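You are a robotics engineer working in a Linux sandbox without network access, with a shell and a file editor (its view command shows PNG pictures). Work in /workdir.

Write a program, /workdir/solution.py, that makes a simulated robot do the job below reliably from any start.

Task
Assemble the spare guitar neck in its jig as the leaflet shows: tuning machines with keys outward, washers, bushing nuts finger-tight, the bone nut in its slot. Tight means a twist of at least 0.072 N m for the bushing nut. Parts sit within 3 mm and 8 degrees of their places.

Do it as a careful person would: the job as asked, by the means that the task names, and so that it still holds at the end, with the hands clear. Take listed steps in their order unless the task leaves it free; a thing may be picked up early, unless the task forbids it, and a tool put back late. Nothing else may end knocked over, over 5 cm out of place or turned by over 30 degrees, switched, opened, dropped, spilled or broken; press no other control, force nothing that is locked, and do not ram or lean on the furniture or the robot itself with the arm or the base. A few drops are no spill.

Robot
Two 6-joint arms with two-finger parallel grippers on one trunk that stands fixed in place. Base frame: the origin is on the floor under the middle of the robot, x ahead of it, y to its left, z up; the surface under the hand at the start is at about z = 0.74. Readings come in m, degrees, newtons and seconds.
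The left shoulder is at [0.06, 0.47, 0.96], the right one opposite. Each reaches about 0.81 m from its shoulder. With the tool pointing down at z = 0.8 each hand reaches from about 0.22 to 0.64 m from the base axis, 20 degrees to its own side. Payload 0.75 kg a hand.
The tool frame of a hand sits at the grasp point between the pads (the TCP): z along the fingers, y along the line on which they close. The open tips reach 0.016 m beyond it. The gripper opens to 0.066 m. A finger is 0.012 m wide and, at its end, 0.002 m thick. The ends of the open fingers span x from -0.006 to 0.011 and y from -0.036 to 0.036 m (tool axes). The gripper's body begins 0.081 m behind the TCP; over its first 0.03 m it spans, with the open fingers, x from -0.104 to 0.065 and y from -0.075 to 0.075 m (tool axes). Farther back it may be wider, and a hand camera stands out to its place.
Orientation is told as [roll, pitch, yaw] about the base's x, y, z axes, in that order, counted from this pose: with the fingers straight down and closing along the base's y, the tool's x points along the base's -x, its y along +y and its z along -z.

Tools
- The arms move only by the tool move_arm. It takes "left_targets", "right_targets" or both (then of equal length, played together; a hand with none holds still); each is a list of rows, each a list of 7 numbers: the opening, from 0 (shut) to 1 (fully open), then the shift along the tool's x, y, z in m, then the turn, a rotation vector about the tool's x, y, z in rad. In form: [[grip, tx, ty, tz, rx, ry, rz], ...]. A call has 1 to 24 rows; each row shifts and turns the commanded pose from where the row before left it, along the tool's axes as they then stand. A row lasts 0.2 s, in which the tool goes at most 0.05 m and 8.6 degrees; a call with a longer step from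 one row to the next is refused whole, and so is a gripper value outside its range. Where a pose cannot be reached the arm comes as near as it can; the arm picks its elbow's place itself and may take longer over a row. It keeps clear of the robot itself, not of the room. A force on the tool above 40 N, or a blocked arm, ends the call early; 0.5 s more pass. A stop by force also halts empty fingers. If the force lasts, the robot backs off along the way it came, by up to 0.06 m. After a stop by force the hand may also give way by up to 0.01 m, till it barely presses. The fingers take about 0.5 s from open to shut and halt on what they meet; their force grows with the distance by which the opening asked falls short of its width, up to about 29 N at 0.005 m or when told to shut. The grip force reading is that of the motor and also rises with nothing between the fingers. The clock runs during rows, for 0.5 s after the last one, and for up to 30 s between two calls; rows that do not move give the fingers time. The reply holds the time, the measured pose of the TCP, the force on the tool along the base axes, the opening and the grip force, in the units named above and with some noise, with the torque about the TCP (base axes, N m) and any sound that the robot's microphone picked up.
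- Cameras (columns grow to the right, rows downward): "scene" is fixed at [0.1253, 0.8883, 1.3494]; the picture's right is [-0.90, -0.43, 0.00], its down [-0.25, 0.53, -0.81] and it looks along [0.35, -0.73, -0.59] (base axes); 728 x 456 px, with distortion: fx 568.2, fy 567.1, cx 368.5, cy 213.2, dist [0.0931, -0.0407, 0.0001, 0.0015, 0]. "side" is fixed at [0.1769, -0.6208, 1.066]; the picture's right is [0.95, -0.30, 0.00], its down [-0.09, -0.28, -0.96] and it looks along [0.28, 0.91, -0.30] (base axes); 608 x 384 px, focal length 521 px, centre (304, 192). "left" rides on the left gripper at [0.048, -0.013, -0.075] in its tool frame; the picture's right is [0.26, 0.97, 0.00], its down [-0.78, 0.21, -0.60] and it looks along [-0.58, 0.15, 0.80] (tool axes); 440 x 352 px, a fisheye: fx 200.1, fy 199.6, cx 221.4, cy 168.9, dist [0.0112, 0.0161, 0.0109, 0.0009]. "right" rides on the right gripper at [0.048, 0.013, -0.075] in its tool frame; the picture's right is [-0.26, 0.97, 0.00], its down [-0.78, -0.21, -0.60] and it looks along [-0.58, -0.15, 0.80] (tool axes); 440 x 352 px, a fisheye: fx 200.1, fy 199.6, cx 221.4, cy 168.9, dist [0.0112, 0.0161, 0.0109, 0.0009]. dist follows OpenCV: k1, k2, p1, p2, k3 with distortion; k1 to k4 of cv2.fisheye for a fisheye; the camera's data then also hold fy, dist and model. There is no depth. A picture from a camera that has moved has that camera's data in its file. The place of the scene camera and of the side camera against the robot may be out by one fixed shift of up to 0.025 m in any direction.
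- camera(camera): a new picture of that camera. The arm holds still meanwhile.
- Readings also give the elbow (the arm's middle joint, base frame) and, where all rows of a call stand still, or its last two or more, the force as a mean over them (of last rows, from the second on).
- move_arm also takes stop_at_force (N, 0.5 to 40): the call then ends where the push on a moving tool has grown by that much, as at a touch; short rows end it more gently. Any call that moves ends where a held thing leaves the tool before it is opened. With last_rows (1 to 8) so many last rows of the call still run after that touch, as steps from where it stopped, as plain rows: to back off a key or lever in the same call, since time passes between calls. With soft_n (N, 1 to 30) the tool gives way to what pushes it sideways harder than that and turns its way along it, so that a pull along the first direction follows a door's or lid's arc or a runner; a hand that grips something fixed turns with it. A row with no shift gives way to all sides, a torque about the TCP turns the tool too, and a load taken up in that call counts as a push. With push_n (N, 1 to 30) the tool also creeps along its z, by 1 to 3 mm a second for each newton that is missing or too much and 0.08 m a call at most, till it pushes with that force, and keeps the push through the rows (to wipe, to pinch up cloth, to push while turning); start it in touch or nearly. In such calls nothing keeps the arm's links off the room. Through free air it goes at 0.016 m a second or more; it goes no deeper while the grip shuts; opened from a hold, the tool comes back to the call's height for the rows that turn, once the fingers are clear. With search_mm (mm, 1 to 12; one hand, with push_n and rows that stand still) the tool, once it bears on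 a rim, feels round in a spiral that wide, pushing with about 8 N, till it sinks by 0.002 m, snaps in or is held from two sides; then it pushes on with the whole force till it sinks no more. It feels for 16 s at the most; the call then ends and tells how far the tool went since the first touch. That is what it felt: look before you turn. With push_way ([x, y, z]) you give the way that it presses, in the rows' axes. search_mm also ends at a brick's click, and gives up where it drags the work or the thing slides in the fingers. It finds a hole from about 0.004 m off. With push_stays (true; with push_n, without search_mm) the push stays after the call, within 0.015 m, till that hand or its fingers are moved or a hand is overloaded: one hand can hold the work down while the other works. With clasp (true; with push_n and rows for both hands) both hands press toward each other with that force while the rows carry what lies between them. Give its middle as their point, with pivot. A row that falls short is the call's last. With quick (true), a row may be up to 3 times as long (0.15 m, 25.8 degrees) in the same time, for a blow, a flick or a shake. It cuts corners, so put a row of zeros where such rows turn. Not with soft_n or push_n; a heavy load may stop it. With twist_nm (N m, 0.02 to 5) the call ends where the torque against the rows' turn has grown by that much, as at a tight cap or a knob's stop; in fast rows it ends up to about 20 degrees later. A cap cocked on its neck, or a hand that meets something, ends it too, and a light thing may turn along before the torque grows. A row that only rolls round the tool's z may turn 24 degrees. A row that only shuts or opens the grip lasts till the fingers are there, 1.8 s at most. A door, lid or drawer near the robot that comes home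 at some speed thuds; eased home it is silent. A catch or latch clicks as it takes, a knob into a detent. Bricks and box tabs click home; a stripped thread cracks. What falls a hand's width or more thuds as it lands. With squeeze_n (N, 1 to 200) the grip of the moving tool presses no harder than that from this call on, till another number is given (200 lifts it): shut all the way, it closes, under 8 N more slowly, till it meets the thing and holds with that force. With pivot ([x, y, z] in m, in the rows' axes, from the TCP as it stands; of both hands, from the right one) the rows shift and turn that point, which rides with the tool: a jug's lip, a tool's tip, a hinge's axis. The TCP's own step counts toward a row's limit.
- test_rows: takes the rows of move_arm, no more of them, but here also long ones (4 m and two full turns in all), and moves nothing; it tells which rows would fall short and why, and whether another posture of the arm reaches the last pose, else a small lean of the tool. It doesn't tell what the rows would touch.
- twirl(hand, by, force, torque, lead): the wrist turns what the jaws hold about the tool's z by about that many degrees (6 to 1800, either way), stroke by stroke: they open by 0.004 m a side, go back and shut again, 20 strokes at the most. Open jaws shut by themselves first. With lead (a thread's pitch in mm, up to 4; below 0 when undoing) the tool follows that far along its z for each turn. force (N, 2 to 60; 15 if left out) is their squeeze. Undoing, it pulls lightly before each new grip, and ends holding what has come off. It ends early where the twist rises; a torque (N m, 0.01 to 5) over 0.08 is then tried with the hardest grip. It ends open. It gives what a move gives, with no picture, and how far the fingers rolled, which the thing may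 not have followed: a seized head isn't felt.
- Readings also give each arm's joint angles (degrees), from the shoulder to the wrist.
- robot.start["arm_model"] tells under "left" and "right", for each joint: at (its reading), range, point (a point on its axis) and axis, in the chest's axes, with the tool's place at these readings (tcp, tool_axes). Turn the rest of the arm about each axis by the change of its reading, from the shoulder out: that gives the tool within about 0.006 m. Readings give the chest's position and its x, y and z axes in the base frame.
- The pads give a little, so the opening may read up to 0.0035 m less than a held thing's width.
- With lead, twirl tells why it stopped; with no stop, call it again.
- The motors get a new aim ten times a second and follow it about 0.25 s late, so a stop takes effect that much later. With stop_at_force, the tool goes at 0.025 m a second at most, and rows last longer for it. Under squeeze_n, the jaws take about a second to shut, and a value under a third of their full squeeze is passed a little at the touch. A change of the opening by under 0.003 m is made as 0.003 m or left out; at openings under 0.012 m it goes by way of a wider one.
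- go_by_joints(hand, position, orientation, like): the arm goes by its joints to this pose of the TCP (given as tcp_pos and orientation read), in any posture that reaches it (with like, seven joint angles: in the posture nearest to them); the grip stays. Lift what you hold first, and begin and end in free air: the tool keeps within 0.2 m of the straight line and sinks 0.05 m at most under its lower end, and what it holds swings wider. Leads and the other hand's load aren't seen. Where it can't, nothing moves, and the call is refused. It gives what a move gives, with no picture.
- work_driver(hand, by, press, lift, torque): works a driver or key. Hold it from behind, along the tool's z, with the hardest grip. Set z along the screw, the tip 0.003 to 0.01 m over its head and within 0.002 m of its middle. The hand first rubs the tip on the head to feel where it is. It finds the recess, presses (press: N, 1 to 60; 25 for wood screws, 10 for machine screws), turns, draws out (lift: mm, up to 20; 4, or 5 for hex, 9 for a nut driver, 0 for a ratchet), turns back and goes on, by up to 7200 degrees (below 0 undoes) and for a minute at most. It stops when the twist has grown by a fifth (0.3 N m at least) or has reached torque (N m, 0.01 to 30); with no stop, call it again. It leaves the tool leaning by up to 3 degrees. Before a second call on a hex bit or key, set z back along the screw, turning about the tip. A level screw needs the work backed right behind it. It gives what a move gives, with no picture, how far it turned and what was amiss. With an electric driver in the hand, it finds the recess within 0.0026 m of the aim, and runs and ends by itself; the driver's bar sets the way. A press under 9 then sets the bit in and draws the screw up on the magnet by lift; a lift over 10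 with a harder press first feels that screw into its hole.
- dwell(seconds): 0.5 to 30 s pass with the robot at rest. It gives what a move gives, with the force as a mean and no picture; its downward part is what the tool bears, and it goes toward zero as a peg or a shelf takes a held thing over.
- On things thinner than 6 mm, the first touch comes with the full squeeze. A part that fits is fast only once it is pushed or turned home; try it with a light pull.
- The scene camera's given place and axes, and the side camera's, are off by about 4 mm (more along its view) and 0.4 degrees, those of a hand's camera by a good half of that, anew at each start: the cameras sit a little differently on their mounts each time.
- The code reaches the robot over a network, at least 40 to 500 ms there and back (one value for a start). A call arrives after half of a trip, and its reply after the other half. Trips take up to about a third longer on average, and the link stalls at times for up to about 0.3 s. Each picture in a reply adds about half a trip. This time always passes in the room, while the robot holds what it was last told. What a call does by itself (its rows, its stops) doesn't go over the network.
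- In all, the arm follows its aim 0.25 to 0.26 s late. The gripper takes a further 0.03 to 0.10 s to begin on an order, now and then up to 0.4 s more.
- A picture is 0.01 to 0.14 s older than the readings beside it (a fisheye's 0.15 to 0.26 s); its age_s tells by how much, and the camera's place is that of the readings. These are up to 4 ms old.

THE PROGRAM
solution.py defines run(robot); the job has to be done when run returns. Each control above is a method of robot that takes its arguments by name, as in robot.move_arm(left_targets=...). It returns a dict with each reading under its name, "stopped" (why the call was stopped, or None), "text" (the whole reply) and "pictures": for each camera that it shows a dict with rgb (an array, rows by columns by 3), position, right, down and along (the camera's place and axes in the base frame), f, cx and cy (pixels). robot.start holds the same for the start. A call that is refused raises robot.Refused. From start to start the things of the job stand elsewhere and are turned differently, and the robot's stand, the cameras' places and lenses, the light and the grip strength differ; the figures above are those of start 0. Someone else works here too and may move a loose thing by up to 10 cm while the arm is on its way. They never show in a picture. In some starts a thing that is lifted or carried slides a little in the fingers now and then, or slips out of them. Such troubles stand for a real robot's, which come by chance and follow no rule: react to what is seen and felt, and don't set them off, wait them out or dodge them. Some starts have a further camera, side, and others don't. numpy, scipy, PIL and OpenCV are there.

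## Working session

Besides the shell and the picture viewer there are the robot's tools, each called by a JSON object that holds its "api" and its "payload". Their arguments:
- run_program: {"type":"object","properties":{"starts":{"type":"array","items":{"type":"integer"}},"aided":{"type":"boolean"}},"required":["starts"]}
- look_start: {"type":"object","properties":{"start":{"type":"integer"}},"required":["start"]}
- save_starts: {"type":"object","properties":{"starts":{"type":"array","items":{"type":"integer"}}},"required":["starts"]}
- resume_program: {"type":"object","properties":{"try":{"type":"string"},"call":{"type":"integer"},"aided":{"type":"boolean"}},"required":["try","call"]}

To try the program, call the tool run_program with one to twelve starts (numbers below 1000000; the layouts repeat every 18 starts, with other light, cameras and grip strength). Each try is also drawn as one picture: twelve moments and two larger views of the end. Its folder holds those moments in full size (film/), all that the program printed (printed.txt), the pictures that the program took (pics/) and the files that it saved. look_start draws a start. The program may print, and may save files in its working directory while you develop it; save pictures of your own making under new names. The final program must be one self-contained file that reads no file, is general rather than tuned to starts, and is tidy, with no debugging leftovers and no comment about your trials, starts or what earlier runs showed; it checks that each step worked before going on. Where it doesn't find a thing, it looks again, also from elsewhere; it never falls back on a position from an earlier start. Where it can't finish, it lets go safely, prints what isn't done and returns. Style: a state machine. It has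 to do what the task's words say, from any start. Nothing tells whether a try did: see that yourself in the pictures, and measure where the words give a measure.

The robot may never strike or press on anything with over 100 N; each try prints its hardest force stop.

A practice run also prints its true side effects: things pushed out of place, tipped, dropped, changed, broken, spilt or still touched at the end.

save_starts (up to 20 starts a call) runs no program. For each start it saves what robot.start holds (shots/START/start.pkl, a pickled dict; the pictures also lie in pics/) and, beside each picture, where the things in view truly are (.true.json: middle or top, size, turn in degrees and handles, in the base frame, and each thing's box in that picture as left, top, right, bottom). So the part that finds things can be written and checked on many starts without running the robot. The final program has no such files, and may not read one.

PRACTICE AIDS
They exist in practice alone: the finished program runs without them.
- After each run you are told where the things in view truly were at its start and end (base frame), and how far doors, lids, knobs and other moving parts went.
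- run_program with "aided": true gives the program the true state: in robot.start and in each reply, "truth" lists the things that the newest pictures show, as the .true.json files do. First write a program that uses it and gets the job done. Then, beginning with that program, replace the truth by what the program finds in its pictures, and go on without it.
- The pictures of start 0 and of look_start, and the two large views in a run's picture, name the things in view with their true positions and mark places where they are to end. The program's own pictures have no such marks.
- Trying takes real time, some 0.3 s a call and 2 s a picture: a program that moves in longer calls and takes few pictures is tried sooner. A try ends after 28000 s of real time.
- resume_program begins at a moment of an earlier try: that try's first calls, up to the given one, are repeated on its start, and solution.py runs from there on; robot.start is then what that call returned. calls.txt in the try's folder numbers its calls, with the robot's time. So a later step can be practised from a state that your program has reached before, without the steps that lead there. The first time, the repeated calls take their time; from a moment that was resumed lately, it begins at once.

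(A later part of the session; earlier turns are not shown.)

```bash
cd /workdir && wc -l src/*.py && cat src/d_arm.py
```

```text
   224 src/a_geometry.py
   292 src/b_kit.py
   292 src/c_hand.py
   323 src/d_arm.py
   337 src/e_parts.py
   349 src/f_shop.py
   316 src/g_skills.py
   151 src/h_neck.py
   173 src/i_fasten.py
    61 src/j_bone.py
   136 src/k_survey.py
    90 src/l_finder.py
   129 src/m_job.py
  2873 total


# ---------------------------------------------------------------- moving an arm

SAFE_HEIGHT, APPROACH = 80.0, 15.0
SHORTEST_REACH, LONGEST_REACH = 140.0, 597.0
GAZE = np.array([-0.2, 0.0, 0.98])
ROW_SHIFT, ROW_TURN = 42.0, np.radians(7.8)


class Friction:
    """How far each joint comes to rest from its command, by its load and the way it last went; learnt as it goes."""

    def __init__(self):
        self.terms = np.radians([(0, 0, -0.28, 0), (0, 0.14, -0.28, -0.058), (0, 0.14, -0.3, -0.058),
                                 (0, 0.7, -0.2, 0), (0, 0.7, -0.22, 0), (0, 0.7, -0.35, 0)])
        spreads = np.radians([(0.1, 0, 0.1, 0)] + [(0.2, 0.02, 0.15, 0.015)] * 2 + [(0.1, 0.3, 0.1, 0.1)] * 3)
        self.covariance = np.array([np.diag(spread ** 2) for spread in spreads])

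    @staticmethod
    def _features(torques, ways):
        return np.c_[np.ones(6), torques, ways, ways * np.abs(torques)]

    def lag(self, torques, ways):
        return (self.terms * self._features(torques, ways)).sum(1)

    def learn(self, torques, ways, lag, moved):
        surprise = np.clip(lag - self.lag(torques, ways), -0.006, 0.006)
        for joint, features in enumerate(self._features(torques, ways)):
            if moved[joint]:
                covariance = self.covariance[joint] + np.diag(np.radians([0.02, 0, 0.01, 0]) ** 2)
                gain = covariance @ features / (features @ covariance @ features + np.radians(0.08) ** 2)
                self.terms[joint] += gain * surprise[joint]
                self.covariance[joint] = covariance - np.outer(gain, features @ covariance)


class Arm:
    """One arm, moved by the true pose of its tool in the world.

    While it has a load, held is that load's pose in the hand and width what the fingers read when they took it.
    """

    SLACK = np.radians([0.02, 0.02, 0.04, 0.12, 0.1, 0.2])
    RAMP = np.radians([0.3, 0.3, 0.5, 0.6, 0.6, 1.0])

    def __init__(self, robot, side, calibration):
        self.robot, self.side, self.calibration = robot, side, calibration
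        self.friction, self.ways = Friction(), np.zeros(6)
        self.command, self.grip = read_pose(robot.start, side), 1.0
        self.load, self.held, self.width, self.calls = None, np.eye(4), 0.0, 0
        self._note(robot.start)

    def _note(self, reply):
        self.reply = reply
        self.aimed = self.joints = backward(self.side, read_pose(reply, self.side))
        self.opening = 1000 * reply[self.side + '_gripper_width']

    @property
    def pose(self):
        return self.calibration.tool(self.side, self.joints)

    @property
    def load_pose(self):
        return self.pose @ self.held

    def reads(self, widths):
        return widths[0] < self.opening < widths[1]

    def seize(self, load, held):
        self.load, self.held, self.width = load, held, self.opening

    def holds(self):
        return self.load is not None and abs(self.opening - self.width) < 2.5

    def reaches(self, pose, strain=0.0):
        if self.stretch(pose) > LONGEST_REACH + strain:
            return False
        corners = carry(self.calibration.to_base(self.side) @ pose, HAND_CORNERS) - shoulder(self.side)
        in_stand = (corners @ (1, 0, 0.6) < 43) & (corners[:, 2] < -92)
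        if in_stand.any() or norm(corners[:, :2]).min() < SHORTEST_REACH:
            return False
        joints = self.calibration.joints(self.side, pose, exact=False)
        return bool((joints > JOINT_RANGE[:, 0]).all() and (joints < JOINT_RANGE[:, 1] + strain / 170).all())

    def stretch(self, pose):
        """Distance from the shoulder to the wrist."""
        return norm(pose[:3, 3] - HAND_LENGTH * pose[:3, 2] - self.calibration.shoulder(self.side))

    def bearing(self, point):
        """Direction from the shoulder to a point, seen from above."""
        way = np.asarray(point)[:2] - self.calibration.shoulder(self.side)[:2]
        return np.degrees(np.arctan2(way[1], way[0]))

    def least_lean(self, poses_for):
        """The smallest lean of the tool with which it reaches all the poses that poses_for gives for that lean."""
        return next((lean for lean in range(0, 46, 2) if all(map(self.reaches, poses_for(lean)))), np.inf)

    def within_reach(self, pose):
        """The pose, drawn toward the shoulder as far as the arm's length asks."""
        excess = max(self.stretch(pose) - LONGEST_REACH, 0.0)
        way = pose[:3, 3] - HAND_LENGTH * pose[:3, 2] - self.calibration.shoulder(self.side)
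        return shift(*-1.05 * excess * way[:2] / norm(way[:2])) @ pose

    def rows_to(self, commands, opening=None):
        """Rows that take the command through these joint angles, split where a step is too long."""
        self.grip = self.grip if opening is None else opening / FULL_OPENING
        rows = []
        for joints in commands:
            start, whole = self.command, step_between(self.command, forward(self.side, joints))
            count = int(max(norm(whole[:3]) / ROW_SHIFT, norm(whole[3:]) / ROW_TURN)) + 1
            for index in range(1, count + 1):
                pose = nudge(start, whole * index / count)
                step = step_between(np.eye(4), inverse(self.command) @ pose)
                rows.append([self.grip, *map(float, step[:3] / 1000), *map(float, step[3:])])
                self.command = pose
        return rows

    def still(self, count):
        return [[self.grip, 0.0, 0.0, 0.0, 0.0, 0.0, 0.0]] * count

    def send(self, rows, **options):
        for first in range(0, len(rows), 24):
            self.calls += 1
            try:
                self._note(self.robot.move_arm(**{self.side + '_targets': rows[first:first + 24]}, **options))
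            except self.robot.Refused:
                self.stay()
                raise
            if self.reply['stopped']:
                reason = self.reply['stopped']
                self.stay()
                raise Stopped(reason)

    def stay(self):
        """Command the arm to remain where it is, without pressing on anything."""
        self.ways = np.zeros(6)
        lag = self.friction.lag(self.calibration.torques(self.side, self.joints), self.ways)
        try:
            self.anchor(forward(self.side, self.joints - lag))
        except self.robot.Refused:
            self.command = read_pose(self.reply, self.side)

    def anchor(self, command):
        """Give the robot the command in absolute terms, so that both sides agree on it."""
        angles = Rotation.from_matrix(command[:3, :3] @ DOWN[:3, :3].T).as_euler('xyz', degrees=True)
        self._note(self.robot.go_by_joints(hand=self.side, position=[float(value) for value in command[:3, 3] / 1000],
                                           orientation=[float(angle) for angle in angles],
                                           like=self.reply[self.side + '_joint angles']))
        self.command, self.calls = command, 0

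    def commands_for(self, path, onward=False):
        """Commands under which the joints, with their sag and friction, read as on this path.

        On an onward move, joints that keep their direction also keep the lag that they have.
        """
        held, commands = self.aimed, []
        rest = held - backward(self.side, self.command) - self.friction.lag(self.calibration.torques(self.side, held), self.ways)
        for joints in path:
            change = joints - held
            steady = (change * self.ways > 0) & (onward | (rest == 0))
            moving = steady | (np.abs(change) > self.SLACK)
            self.ways = np.where(moving, np.sign(change), self.ways)
            held, rest = np.where(moving, joints, held), np.where(moving & ~steady, 0.0, rest)
            commands.append(held - self.friction.lag(self.calibration.torques(self.side, held), self.ways) - rest)
        return commands

    def follow(self, path, opening=None, free=True, pause=1, lead=0, **options):
        """Take the joints along a path, lead rows after the fingers. A move through free air teaches the friction."""
        before, rows = self.joints, self.rows_to(self.commands_for(path), opening)
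        self.send(self.still(lead) + rows + self.still(pause), **options)
        if free:
            self._learn(before)
        else:
            self.aimed = path[-1]

    def _learn(self, before):
        self.friction.learn(self.calibration.torques(self.side, self.joints), self.ways,
                            self.joints - backward(self.side, self.command),
                            (self.joints - before) * self.ways > 3 * self.SLACK)

    def line(self, start, end, pace=30.0):
        """Joint angles along a straight line between two poses, pace mm apart at the most."""
        step = step_between(start, end)
        count = int(max(norm(step[:3]) / pace, norm(step[3:]) / np.radians(pace / 4.5))) + 1
        return [self.calibration.joints(self.side, self.within_reach(nudge(start, step * index / count)))
                for index in range(1, count + 1)]

    def eased(self, path):
        """The path with a slow end, which makes the joints come to rest alike each time."""
        change = path[-1] - (path[-2] if len(path) > 1 else self.aimed)
        ramp = np.clip(change, -self.RAMP, self.RAMP)
        return path[:-1] + [path[-1] - ramp * share for share in (1, 2 / 3, 1 / 3, 0)]

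    def slide(self, pose, opening=None, pace=30.0):
        self.follow(self.eased(self.line(self.calibration.tool(self.side, self.aimed), pose, pace)), opening)

    def work(self, poses, opening=None, pace=4.0, **options):
        """Aim the tool along poses while it touches something; the soft joints press by what it falls short."""
        starts = [self.calibration.tool(self.side, self.aimed)] + poses[:-1]
        path = [joints for start, end in zip(starts, poses) for joints in self.line(start, end, pace)]
        self.follow(path, opening, False, **options)

    def sink(self, pose, pace=2.0):
        """Go on slowly, straight down from a landing."""
        path = self.line(shift(z=(self.pose - pose)[2, 3]) @ pose, pose, pace)
        self.send(self.rows_to(self.commands_for(path, onward=True)) + self.still(1))

    def standoff(self, pose, height=APPROACH, point=TIP):
        """A pose above this one, turned about a point of the tool so that every joint has to move on the way down.

        Joints that have just moved some way come to rest most alike. Down on the table, the turn does not add to a
        large roll of the forearm.
        """
        centre = carry(pose, point)
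        way = -1 if centre[2] < 15 and self.calibration.joints(self.side, pose, exact=False)[3] > np.radians(25) else 1
        axis = carry(turn(Z, self.bearing(centre)), (way, -1, way))
        return shift(*centre + height * Z) @ turn(axis, 0.2 * height) @ shift(*-centre) @ pose

    def glide(self, pose, free=True):
        """A short move, which the robot makes in one smooth sweep."""
        before, commands = self.joints, self.commands_for([self.calibration.joints(self.side, pose)])
        try:
            self.anchor(forward(self.side, commands[0]))
            self.send(self.still(1))
        except self.robot.Refused:
            self.send(self.rows_to(commands) + self.still(1))
        if free:
            self._learn(before)

    def approach(self, pose, point=TIP):
        """Come to rest just above a pose, with every joint already on its way there."""
        if self.stretch(pose) > LONGEST_REACH + 6:
            raise Trouble(f'the {self.side} arm does not reach that far')
        first = self.standoff(pose, APPROACH, point)
        if norm(step_between(self.pose, first) * [1, 1, 1, 200, 200, 200]) > 5:
            self.glide(first)
        self.glide(self.standoff(pose, APPROACH / 2, point))

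    def land(self, pose, tolerance=0.7, press=0.0, tries=4):
        """Come down on a pose from above, anew till the readings put the fingertips within tolerance.

        With press, the tool aims that much deeper, so as to be sure to touch what lies there.
        """
        aim = shift(z=-press) @ pose
        for attempt in range(tries):
            self.approach(aim)
            self.glide(aim, free=False)
            miss = carry(self.pose, TIP) - carry(pose, TIP)
            if norm([miss[0], miss[1], 0.5 * (miss[2] - np.clip(miss[2], -press, 0))]) < tolerance * (1 + attempt / 4):
                break
            aim = shift(*-0.4 * np.clip(miss, -2, 2) * [1, 1, not press and miss[2] < 2]) @ aim
        return miss

    def bulk(self, pose):
        """Points on the outside of the hand and its load."""
        points = hand_points(self.side, round(self.opening))[0]
        return carry(pose, points if self.load is None else np.r_[points, carry(self.held, self.load.corners)])

    def aloft(self, pose):
        """The pose, raised till the hand and its load pass over everything on the table."""
        return self.within_reach(shift(z=max(SAFE_HEIGHT - self.bulk(pose)[:, 2].min(), 0.0)) @ pose)

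    def sweep(self, start, end, pace):
        """Poses through which the tool passes when each joint turns evenly from one pose to another."""
        first, last = (self.calibration.joints(self.side, pose) for pose in (start, end))
        count = int(max(norm(end[:3, 3] - start[:3, 3]) / pace, np.abs(last - first).max() / np.radians(pace / 5))) + 1
        return [self.calibration.tool(self.side, joints) for joints in np.linspace(first, last, count + 1)]

    def pass_through(self, poses, heights, goal, opening, pace):
        """Go straight up or down to the first height, over these poses at their heights, and straight on to a goal."""
        if self.calls > 12 and abs(heights[0] - self.pose[2, 3]) < 1:
            self.anchor(self.command)
        poses = [self.within_reach(shift(z=height - pose[2, 3]) @ pose) for pose, height in zip(poses, heights)]
        path = self.line(self.pose, poses[0], pace) if abs(heights[0] - self.pose[2, 3]) > 1 else []
        path += [self.calibration.joints(self.side, pose) for pose in poses[1:]]
        if abs(heights[-1] - goal[2, 3]) > 1:
            path += self.line(poses[-1], goal, 0.6 * pace)
        self.follow(self.eased(path), opening)

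    def travel(self, goal, opening=None, pace=36.0):
        """Go up, across at a safe height and down to a pose."""
        start, end = self.aloft(self.pose), self.aloft(goal)
        poses = self.sweep(start, end, pace)
        heights = np.maximum([self.aloft(pose)[2, 3] for pose in poses], np.linspace(start[2, 3], end[2, 3], len(poses)))
        self.pass_through(poses, heights, goal, opening, pace)

    def bear(self, mass):
        """From now on the hand carries this mass in kg."""
        self.calibration.loads[self.side] = mass
        self.ways = np.zeros(6)

    def gazing(self, point, distance, yaw, lean):
        """The pose of a leaning tool from which its camera sees a point between the fingers."""
        tool = pointing(yaw, lean)
        return shift(*point - carry(tool, self.calibration.mount(self.side)[:3, 3] + distance * GAZE)) @ tool

    def vantage(self, point, distance, yaw):
        """A pose from which the camera sees a point as steeply and as near that yaw as it can."""
        turned = wrap(self.bearing(point) - yaw)
        for _, share, lean in sorted((abs(lean + 8) + 0.4 * abs(share * turned), share, lean)
                                     for share in (0, 0.5, 1) for lean in range(-24, 49, 4)):
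            pose = self.gazing(point, distance, yaw + share * turned, lean)
            if self.reaches(pose) and self.aloft(pose)[2, 3] < pose[2, 3] + 15:
                return self.aloft(pose)
        return None

    def watch(self, point, distance, yaw, opening=FULL_OPENING):
        """Take the camera to see a point; tells whether it could."""
        pose = self.vantage(np.asarray(point, float), distance, yaw)
        if pose is not None:
            self.travel(pose, opening)
        return pose is not None

    def set_opening(self, opening, **options):
        self.grip = opening / FULL_OPENING
        self.send(self.still(3), **options)

    def picture(self):
        picture = Picture(self.robot.camera(camera=self.side)['pictures'][self.side])
        picture.side, picture.joints, picture.opening = self.side, self.joints, self.opening
        picture.pose = self.calibration.camera(self.side, self.joints)
        hide_fingers(picture, self.pose, self.opening)
        return picture
```

```bash
cd /workdir && cat src/h_neck.py
```

```text
# ---------------------------------------------------------------- the neck

NECK_MASS, NECK_BALANCE, HEEL = 0.45, 262.0, np.array([0.0, 535.0, 0.0])
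COLLAR_HEIGHT, CARRYING_HEIGHT = 4.2, 73.0


def sight_neck(bench, spread):
    """Correct the neck's pose from the left hand's picture and the right one's from two sides.

    If the neck is in the left hand, that also tells how it lies there.
    """
    arm, neck = bench.left, bench.neck
    if arm.load is neck and not arm.holds():
        raise Trouble('the fingers have lost the neck')
    expected = arm.load_pose if arm.load is neck else neck.pose
    sides, aside = [bench.right.gazing(np.array([5.0, 5.0, 50.0]), 195, yaw, 42) for yaw in (0, 75)], expected[0, 3] > 60
    for widening in (1, 3):
        neck.pose = expected
        bench.calibration.loosen(neck, widening * np.array(spread))
        fits = [bench.look(arm).fits.get(neck, (0, 1))]
        for pose in sorted(sides, key=lambda pose: norm(pose[:3, 3] - bench.right.pose[:3, 3])):
            if norm(pose[:3, 3] - bench.right.pose[:3, 3]) > 10:
                bench.right.travel(pose, FULL_OPENING)
            fits.append(bench.look(bench.right).fits.get(neck, (0, 1)))
        debug('neck', step_between(NECK_SEATED, neck.pose)[:3], np.degrees(step_between(NECK_SEATED, neck.pose)[3:]), np.ravel(fits))
        if sum(fitting > max(15, 0.4 * due) for fitting, due in fits) >= 2 - aside:
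            arm.held = inverse(arm.pose) @ neck.pose
            return
    neck.pose = expected
    if arm.load is not neck:
        bench.located.remove(neck)
    raise Trouble('the neck is not where it should be')


def neck_heights(neck):
    """How far the last pair of holes and the heel lie above their places."""
    return carry(neck.pose, [(0, 40, 0), HEEL])[:, 2] - NECK_SEATED[2, 3]


def on_posts(neck):
    return norm(neck.pose[:2, 3]) < 4 and abs(heading(neck.pose)) < 2 and neck_heights(neck)[0] < 18


def resting_pose(bench):
    return shift(z=REST_TOP) @ bench.rest.pose


def grasp_neck(bench):
    """Take the neck where it balances, with the right hand's camera over the pockets."""
    arm, neck = bench.left, bench.neck
    for spare, lean in itertools.product((6, 3, 0), range(12, 43, 2)):
        grasp = grip_at((0, NECK_BALANCE, 1 + tip_rise(lean)), -90, lean)
        if all(arm.reaches(shift(spare, -spare) @ pose @ grasp) for pose in (neck.pose, NECK_SEATED, resting_pose(bench))):
            break
    else:
        raise Trouble('the neck is out of reach')
    bench.take(arm).travel(shift(z=45) @ neck.pose @ grasp, FULL_OPENING)
    sight_neck(bench, (3, 3, 1, 0.3, 0.3, 0.5))
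    arm.land(neck.pose @ grasp, 1.5)
    arm.set_opening(0)
    if not arm.reads((38, 50)):
        raise Trouble('the fingers have missed the neck')
    arm.seize(neck, inverse(arm.pose) @ neck.pose)
    arm.bear(NECK_MASS)


def move_neck(bench, pose, pace, spread):
    bench.left.slide(pose @ inverse(bench.left.held), pace=pace)
    sight_neck(bench, spread)


def neck_aim(height, pitch):
    return shift(z=height) @ NECK_SEATED @ turn(X, pitch)


def thread_neck(bench):
    """Bring the neck over the jig and lower it, headstock first, till the posts stand through their holes."""
    neck, start = bench.neck, bench.neck.pose
    for pose in (shift(z=12) @ start, shift(z=CARRYING_HEIGHT - start[2, 3]) @ start):
        move_neck(bench, pose, 12, (2, 2, 2, 1.5, 1.5, 0.5))
    for attempt in range(8):
        move_neck(bench, neck_aim(44, 1.5), 12, (2, 2, 2, 1.5, 1.5, 0.5))
        move_neck(bench, neck_aim(36, 1.5), 4, (1, 1, 1, 0.3, 0.3, 0.3))
        if norm(neck.pose[:2, 3]) < 1.6 + 0.1 * attempt:
            move_neck(bench, neck_aim(20, 1.5), 4, (1, 1, 3, 0.6, 0.3, 0.3))
            if neck_heights(neck)[0] < 28:
                move_neck(bench, neck_aim(9, 1.5), 4, (1, 1, 3, 0.6, 0.3, 0.3))
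                if on_posts(neck):
                    return
    raise Trouble('the headstock does not go over the posts')


def jiggle(arm, goal, beat):
    """Go to a pose while the first and the last joint, which leave the height alone, sweep the headstock about."""
    first, last = arm.aimed, arm.calibration.joints(arm.side, goal)
    steps = np.arange(1, 24)
    path = first + (last - first) * np.minimum(steps / 12, 1)[:, None]
    path[:-1, 0] += np.radians(0.16) * np.sin(2 * np.pi * (steps[:-1] + beat) / 17)
    path[:-1, 5] += np.radians(0.46) * np.sin(2 * np.pi * (steps[:-1] + beat) / 6)
    arm.follow(list(path), free=False)


def seat_neck(bench):
    """With the heel in the air and the headstock resting lightly, work the holes over the machines' collars."""
    arm, neck = bench.left, bench.neck
    for attempt in range(5):
        nose = neck.pose[2, 3] - NECK_SEATED[2, 3] - 6
        jiggle(arm, neck_aim(nose, np.degrees((7 - nose) / NECK_BALANCE)) @ inverse(arm.held), 23 * attempt)
        sight_neck(bench, (1, 1, 3, 1, 0.3, 0.3))
        if neck_heights(neck)[0] < COLLAR_HEIGHT - 1.5:
            return


def lay_neck(bench):
    """Let go of the neck: in the jig if the posts stand through it, else back on its rest."""
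    arm, neck = bench.left, bench.neck
    if not arm.holds():
        bench.located.remove(neck)
    elif on_posts(neck):
        arm.work([neck_aim(-2, 0.7) @ inverse(arm.held), neck_aim(-3, 0.2) @ inverse(arm.held)], pace=2)
    else:
        for pose in (arm.load_pose, resting_pose(bench)):
            arm.slide(shift(z=max(CARRYING_HEIGHT + 4 - pose[2, 3], 0)) @ pose @ inverse(arm.held), pace=12)
        arm.work([shift(z=-3) @ resting_pose(bench) @ inverse(arm.held)], pace=4)
    neck.pose, arm.load = arm.load_pose, None
    arm.bear(0.0)
    arm.work([arm.pose])
    arm.set_opening(FULL_OPENING)
    arm.slide(shift(z=45) @ arm.pose)


def fit_neck(bench):
    """Seat the neck on the machines. One that lies neither there nor on its rest is only put back on the rest."""
    neck = bench.neck
    rests = norm(step_between(neck.pose, resting_pose(bench)) * [1, 1, 1, 300, 100, 300]) < 20
    if rests:
        check_machines(bench)
    grasp_neck(bench)
    if rests:
        thread_neck(bench)
    if on_posts(neck):
        seat_neck(bench)
    lay_neck(bench)
    sight_neck(bench, (1, 1, 3, 0.6, 0.5, 0.3))
    look_over(bench, [np.array([x, y, 40.0]) for x, y in ((20, 400), (-60, 450), (30, 530), (-50, 130))], distance=170)
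    debug('neck heights', neck_heights(neck))
    if not on_posts(neck) or neck_heights(neck).max() > 2.2:
        raise Trouble('the neck is not down in the jig')
    bench.neck_seated = True
```

```bash
cd /workdir && cat src/f_shop.py
```

```text
# ---------------------------------------------------------------- the bench: what stands where, and what can be done

TABLE = (-400, 400, -400, 800)
BACK_LEAN, FORE_LEAN = -36, 48
BERTH, DARING = 12.0, 1.5


class Bench:
    """Both arms and everything on the table."""

    def __init__(self, robot):
        self.jig, self.board, self.neck, self.rest = self.bodies = [make_jig(), make_board(), make_neck(), make_rest()]
        self.robot, self.calibration = robot, Calibration(robot.start, self.bodies)
        self.arms = [Arm(robot, side, self.calibration) for side in SIDES]
        self.left, self.right = self.arms
        self.located, self.parts, self.neck_seated = [], [], False
        self.table, self.oriented, self.lost, self.phantoms, self.failures, self.handy = None, [], [], [], [], []
        self.mislaid = set()
        self.random, self.whim = np.random.default_rng(0), 0.0

    def look(self, arm):
        """A picture from an arm's camera, which also tells where that arm truly is."""
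        picture = arm.picture()
        picture.fits = self.calibration.absorb_edges(picture, self.located)
        return picture

    def take(self, arm):
        """Send the other arm out of this one's way."""
        for other in self.arms:
            home = self.calibration.base @ shift(300, -380 * SIDES[other.side], 930) @ pointing(20 * SIDES[other.side], 0)
            if other is not arm and norm(other.pose[:3, 3] - home[:3, 3]) > 40:
                other.travel(home)
        return arm

    def supports(self):
        """What a small part may lie on."""
        return [self.jig, self.board, self.rest] + [self.neck] * self.neck_seated

    def nearer_arm(self, point):
        return min(self.arms, key=lambda arm: norm(point - self.calibration.shoulder(arm.side)))

    def known(self, kind):
        return [part for part in self.parts if isinstance(part, kind)]

    def missing(self, kind):
        return kind.COUNT - len(self.known(kind))

    def loose(self, kind):
        return [part for part in self.known(kind) if part.post is None]

    def open_posts(self, kind):
        return [post for post in POSTS if all(part.post != post for part in self.known(kind))]

    def lose(self, part, in_vain=False):
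        """Give up what was known of a part, but for the place near which it is to be sought.

        A place where a hand went in vain is less believed from now on.
        """
        self.parts.remove(part)
        self.lost.append(part)
        self.mislaid.add(type(part))
        self.phantoms += [part] * in_vain

    def mistrust(self, part):
        return sum(other.NAME == part.NAME and norm(other.centre[:2] - part.centre[:2]) < 8 for other in self.phantoms)

    def on_headstock(self, post, height=0.0, yaw=0.0):
        return upright(*carry(self.neck.pose, (*post, HEAD_THICKNESS + height)), yaw)

    def room(self, arm, pose, opening, spared, heights=(0, 10, 30)):
        """Clearance of a hand that comes down to a pose, from everything but the spared things."""
        points, needed = hand_points(arm.side, opening)
        points = np.concatenate([carry(pose, points) + height * Z for height in heights])
        needed, low = np.tile(needed, len(heights)), points[:, 2] < 75
        if not low.any():
            return 10.0
        obstacles = [thing for thing in self.bodies + self.parts if thing not in spared]
        return min(clearance(points[low], needed[low], obstacles, points[:, 2].min() + 0.5), (points[:, 2] - needed).min() + 3)

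    def relief(self, spared, cell=3.0):
        """A function that tells the height of what stands near points; a part that is not found may stand anywhere."""
        def cells(points):
            return np.clip((points[:, :2] - TABLE[::2]) / cell, 0, np.subtract(heights.shape[::-1], 1)).astype(np.int32)

        unknown = Machine if self.missing(Machine) else Nut
        heights = np.full(table_grid(TABLE, cell).shape[1::-1], unknown.HEIGHT, np.float32)
        solids = [carry(thing.pose, np.r_[prism.lower, prism.upper])
                  for thing in self.bodies + self.parts if thing is not spared for prism in thing.solids]
        for corners in sorted(solids, key=lambda corners: corners[:, 2].max()):
            cv2.fillConvexPoly(heights, cv2.convexHull(cells(corners)), float(max(corners[:, 2].max(), unknown.HEIGHT)))
        heights = cv2.dilate(heights, np.ones((9, 9)))
        return lambda points: heights.T[tuple(cells(points).T)]

    def widest(self, arm, part, pose):
        """The opening for fingers that come or go beside a part: a wide one is less apt to brush it."""
        openings = part.OPENING + np.array([8.0, 4.0]) * (not part.PRESS)
        return next((opening for opening in openings if self.room(arm, pose, opening, [part]) > 2), part.OPENING)

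    def merit(self, arm, part, grasp, poses, daring=0.0):
        """How well an arm can hold a part by a grasp in all these poses; below zero where it can't, even if it
        dares to go so much nearer to other things and to stretch a little farther.

        So that the same way is not tried over and over, a pose of the tool counts for less each time that it has failed,
        and after any trouble the bench's whim blurs the merits.
        """
        if not all(arm.reaches(pose @ grasp, 2 * daring) for pose in poses):
            return -10.0
        room = min(self.room(arm, pose @ grasp, part.OPENING, [part]) for pose in poses)
        slack = LONGEST_REACH - max(arm.stretch(pose @ grasp) for pose in poses)
        roll = abs(self.calibration.joints(arm.side, poses[0] @ grasp, exact=False)[5])
        ease = min(slack, 10) / 10 + 1.5 * abs((poses[0] @ grasp)[2, 2]) ** 4 - 0.1 * roll
        failures = sum(np.abs((tool - poses[0] @ grasp) * [25, 25, 25, 1]).max() < 8 for tool in self.failures)
        if room < -daring:
            return room
        return (min(room, 3.0) + daring + ease) * 0.6 ** failures * (1 - self.whim * self.random.random())

    def best_turn(self, arm, part, grasp, pose):
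        """Of the poses that are alike for a part, the best for a grasp, with its merit."""
        poses = [pose @ turn(Z, angle) for angle in part.turns(pose)]
        return max(((self.merit(arm, part, grasp, [pose]), pose) for pose in poses), key=lambda entry: entry[0])

    def ways(self, part, rate, grasps=None):
        """Arms and grasps for a part, the best first, each with the merit that rate gives it."""
        grasps = part.grasps(part.pose) if grasps is None else grasps
        return best_first((rate(arm, grasp), arm, grasp) for arm in self.arms for grasp in grasps)

    def best_way(self, part, ways, pose):
        """Of these ways, the best that also works where the part has this pose."""
        best = (0.0, None, None)
        for merit, arm, grasp in ways:
            if merit > best[0]:
                best = max(best, (min(merit, self.best_turn(arm, part, grasp, pose)[0]), arm, grasp), key=lambda way: way[0])
        return best

    def foreseen(self):
        """The bench as it will be with the machines and the neck in the jig, but without the loose parts."""
        later, neck = copy.copy(self), copy.copy(self.neck)
        neck.pose = NECK_SEATED
        later.bodies = [neck if body is self.neck else body for body in self.bodies]
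        later.parts = [Machine(pocket_pose(post)) for post in POSTS]
        return later

    def inside_table(self, points):
        """How far these points lie from the table's edge."""
        return (self.table.levels[2:] - points @ self.table.normals[2:].T).min(-1)

    def free_room(self, part, pose):
        """Clearance of a part that comes down to a pose, from everything else and from the table's edge."""
        corners = np.concatenate([carry(pose, part.corners) + height * Z for height in range(0, 41, 10)])
        others = [thing for thing in self.bodies + self.parts if thing is not part]
        return min(clearance(corners, 2.0, others), self.inside_table(corners).min() / 8)

    def spare_places(self, near):
        """Places on the bare table between the robot and the jig, the nearest to a point first."""
        places = table_grid((-294, -50, -220, 560), 12.0)[:, ::2].reshape(-1, 3)
        places = places[(surface(places, self.bodies) == 0) & (self.inside_table(places) > 15)]
        return places[np.argsort(norm(places[:, :2] - near[:2]))]

    def stopover(self, part, rate):
        """How to take a part and where to put it down, so that it can be taken on well: merit, arm, grasp, pose."""
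        first_ways, last_ways = self.takings(part), self.ways(part, rate, part.grasps(np.eye(4)))
        between = np.mean([self.calibration.shoulder(side) for side in SIDES], 0) + 330 * X
        best = (0.0, None, None, None)
        for count, place in enumerate(self.spare_places(between) if first_ways and last_ways else []):
            for yaw in range(0, 360 // len(part.TURNS), 15):
                pose = upright(*place, yaw)
                room = self.free_room(part, pose)
                if room > best[0]:
                    onward = self.best_way(part, last_ways, pose)[0]
                    if onward > best[0]:
                        merit, arm, grasp = self.best_way(part, first_ways, pose)
                        best = max(best, (min(merit, onward, room), arm, grasp, pose), key=lambda way: way[0])
            if best[0] > 0 and best[0] > min(3.5, first_ways[0][0], last_ways[0][0]) - count / 40:
                break
        merit, arm, grasp, pose = best
        return merit, arm, grasp, self.best_turn(arm, part, grasp, pose)[1] if merit else None

    def resting_poses(self, arm, part, grasp, lean):
        """Roomy poses on the table in which an arm can set a part down with its tool at a lean, the nearest first."""
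        later = self.foreseen()
        others = later.parts + [other for other in self.parts if other is not part]
        for place in self.spare_places(part.centre):
            roomy = min(clearance(place + np.c_[circle(14), np.full(12, height)], 0, later.bodies + later.parts)
                        for height in (2, 25)) > 9 and self.inside_table(place) > 35
            for yaw in sorted(range(-180, 180, 15), key=abs) * bool(roomy):
                tool = pointing(arm.bearing(place) + yaw, lean)
                pose = tool @ inverse(grasp)
                lowest = np.r_[carry(pose, part.corners), carry(tool, TIP_CORNERS)][:, 2].min()
                pose = shift(*(place - carry(pose, part.CENTRE))[:2], -lowest) @ pose
                if (arm.reaches(shift(z=SAFE_HEIGHT) @ pose @ grasp) and self.free_room(part, pose) > 4.5
                        and all(gap(type(part)(pose), other) > BERTH + 6 for other in others)
                        and self.merit(arm, part, grasp, [pose]) > 3.5 * (1 - self.whim)):
                    yield pose

    def pinches(self, part, pose, side, leans):
        """Ways to pinch a part that lies astray, with the tool facing where the part's axis points, or turned aside."""
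        inverted = tilt_of(pose) > 160
        yaws = heading(pose) + np.array(part.TURNS) if inverted else [axis_heading(pose)]
        ways = []
        for yaw, lean in itertools.product(np.add(yaws, side), leans):
            point = carry(pose, part.HANDLE) + 2.5 * pointing(yaw, lean)[:3, 2]
            point[2] = max(point[2], surface(point, self.supports()) + 0.4 + tip_rise(lean))
            grasp = inverse(pose) @ grip_at(point, yaw, lean)
            ways += [(self.merit(arm, part, grasp, [pose, shift(z=40) @ pose]), arm, grasp) for arm in self.arms]
        return best_first(ways)

    def tippings(self, part, pose):
        """Ways to tip a part by nearly a quarter turn: it is taken with the hand leaning back and set down with it
        leaning forward, or the other way round. Each gives the arm, the grasp and the lean at the end."""
        for less in range(0, part.TIPPING_SLACK + 1, 8):
            for side, first, last in ((0, BACK_LEAN + less, FORE_LEAN), (180, FORE_LEAN - less, BACK_LEAN)):
                yield from ((arm, grasp, last) for _, arm, grasp in self.pinches(part, pose, side, [first])[:3])

    def takings(self, part, makeshifts=True):
        """All ways to take a part as it lies, the best first."""
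        if astray(part.pose):
            ways = [way for side in (0, 180) for way in self.pinches(part, part.pose, side, range(-32, 45, 4))]
        else:
            ways = self.ways(part, lambda arm, grasp: self.best_turn(arm, part, grasp, part.pose)[0])
        if makeshifts and max((way[0] for way in ways), default=0) < 4:
            poses = [part.pose, shift(z=40) @ part.pose]
            ways += self.ways(part, lambda arm, grasp: 0.6 * self.merit(arm, part, grasp, poses, DARING), part.makeshifts())
        return best_first(ways)

    def rearrangement(self, part):
        """A move that leaves a part lying better, if there is one: arm, grasp and the pose in which to set it down.

        One that lies astray is tipped. Any other, or one that can't be tipped where it lies, is taken to a roomy place.
        """
        moves = [(arm, grasp, lean_of(part.pose @ grasp)) for _, arm, grasp in self.takings(part)[:4]]
        for arm, grasp, lean in itertools.chain(self.tippings(part, part.pose) if astray(part.pose) else [], moves):
            for pose in self.resting_poses(arm, part, grasp, lean):
                then = part.settled(pose)
                changed = abs(tilt_of(then) - tilt_of(part.pose)) > 30 or norm(carry(then, part.CENTRE) - part.centre) > 25
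                if changed and (not astray(then) or all(any(self.tippings(part, nudge(then, [0, 0, 0, 0, 0, yaw])))
                                                        for yaw in (-0.15, 0.15))):
                    return arm, grasp, pose
        return None

    def haven(self, washer):
        """The nearest place, at best on its own level, at which upright fingers could take a flat washer."""
        start, grasp = washer.pose[:3, 3], washer.grasps(np.eye(4))[0]
        places = table_grid((-160, 160, -160, 160), 8.0).reshape(-1, 3) + start
        places[:, 2] = surface(places, self.supports())
        for place in places[np.argsort(norm((places - start) * [1, 1, 4]))]:
            arm = self.nearer_arm(place)
            if (place[2] < start[2] + 1 and arm.stretch(shift(*place) @ grasp) < LONGEST_REACH - 14
                    and np.ptp(surface(place + np.c_[circle(9), np.zeros(12)], self.supports())) < 1
                    and self.free_room(washer, shift(*place + 4 * Z)) > 0
                    and self.best_turn(arm, washer, grasp, shift(*place))[0] > 3.5):
                return place
        return start

    def slides(self, washer):
        """Straight ways along which a flat washer can slide, each with how much nearer it comes to its haven."""
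        others = [thing for thing in self.bodies + self.parts if thing is not washer]
        start, haven = washer.pose[:3, 3], self.haven(washer)
        around = np.c_[circle(14 if haven[2] < start[2] - 3 else 4), np.zeros(12)]

        def room(way):
            return clearance(washer.centre + way + np.c_[circle(8.2, 24), np.zeros(24)], 0, others, start[2] + 1)

        for direction in circle(4, 36):
            for way in np.outer(range(1, 26), np.r_[direction, 0]):
                if room(way) < min(room(0 * way), 0) - 0.3:
                    break
                levels = surface(start + way + around, self.supports())
                left = np.hypot(norm((haven - start - way)[:2]), 4 * np.abs(levels - haven[2]).max())
                yield norm((haven - start) * [1, 1, 4]) - left - 2, way
                if levels.max() < start[2] - 3:
                    break

    def dragging(self, washer):
        """How to drag a flat washer by a fingertip in its hole, if that helps: the arm, the tool's pose and the way."""
        for _, way in best_first(self.slides(washer))[:40]:
            for lean, yaw, arm in itertools.product((28, 36, 20), (0, 20, -20, 45, -45, 70, -70), self.arms):
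                tool = upright(*washer.pose[:3, 3], arm.bearing(washer.centre) + yaw) @ shift(-0.8) @ corner_grip(0, 0, lean)
                poses = [shift(*way * share) @ tool for share in np.linspace(0, 1, 2 + int(norm(way) / 8))]
                if (all(map(arm.reaches, poses + [shift(z=40) @ tool]))
                        and all(self.room(arm, pose, 0, [washer]) > 0 for pose in poses)):
                    return arm, tool, way
        return None

    def neighbours(self, parts):
        return [other for other in self.parts if other.post is None and other not in parts
                and any(gap(other, part) < 25 for part in parts)]

    def in_the_way(self):
        """Loose parts that crowd an empty pocket, and those that can hardly be taken once the machines and the neck are in."""
        later, seats = self.foreseen(), [Machine(pocket_pose(post)) for post in self.open_posts(Machine)[:1]]
        for part in self.parts:
            if part.post is None and any(gap(part, seat) < BERTH for seat in seats):
                yield part
        for part in self.loose(Nut) + self.loose(Washer):
            then = 3 if part in self.handy else max((way[0] for way in later.takings(part, False)), default=0)
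            if then >= 3:
                self.handy.append(part)
            elif max((way[0] for way in self.takings(part)), default=0) > then + 0.5:
                yield part

    def choose(self, parts, posts, rate):
        """The next move for parts of one kind, if any: part, post, arm, grasp and, if it goes in two stages, a stopover.

        The parts are shared out among the posts so that as many as possible go straight there.
        """
        rates = [remembered(functools.partial(rate, post)) for post in posts]
        plans = []
        for part in parts:
            taking = remembered(lambda arm, grasp: self.best_turn(arm, part, grasp, part.pose)[0])
            plans.append([(self.ways(part, lambda arm, grasp: giving(arm, grasp) > 0 and min(
                giving(arm, grasp), taking(arm, grasp))) + [(0.0, None, None)])[0] for giving in rates])
        merits = np.array([[plan[0] for plan in row] for row in plans])
        pairs = sorted(zip(*linear_sum_assignment(-np.sqrt(merits))), key=lambda pair: pair[1])
        for row, column in pairs:
            if merits[row, column] > 2.5:
                return parts[row], posts[column], *plans[row][column][1:], None
        row, column = np.unravel_index(merits.argmax(), merits.shape)
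        best = (merits[row, column], parts[row], posts[column], *plans[row][column][1:], None)
        for row in sorted(range(len(parts)), key=lambda row: -parts[row].pose[1, 3]):
            column = dict(pairs).get(row, 0)
            merit, *move = self.stopover(parts[row], rates[column])
            best = max(best, (0.7 * merit, parts[row], posts[column], *move), key=lambda plan: plan[0])
            if best[0] > 2:
                break
        return best[1:] if best[0] > 0 else None


def best_first(ways):
    return sorted((way for way in ways if way[0] > 0), key=lambda way: -way[0])


def gap(first, second):
    """About how far two things lie apart, up to 30 mm."""
    return 20 + min(clearance(carry(one.pose, one.corners), 20, [other]) for one, other in ((first, second), (second, first)))


def remembered(rate):
    """The same rating of an arm and a grasp, worked out only once for each."""
    known = {}

    def recall(arm, grasp):
        key = arm.side, grasp.tobytes()
        if key not in known:
            known[key] = rate(arm, grasp)
        return known[key]

    return recall
```

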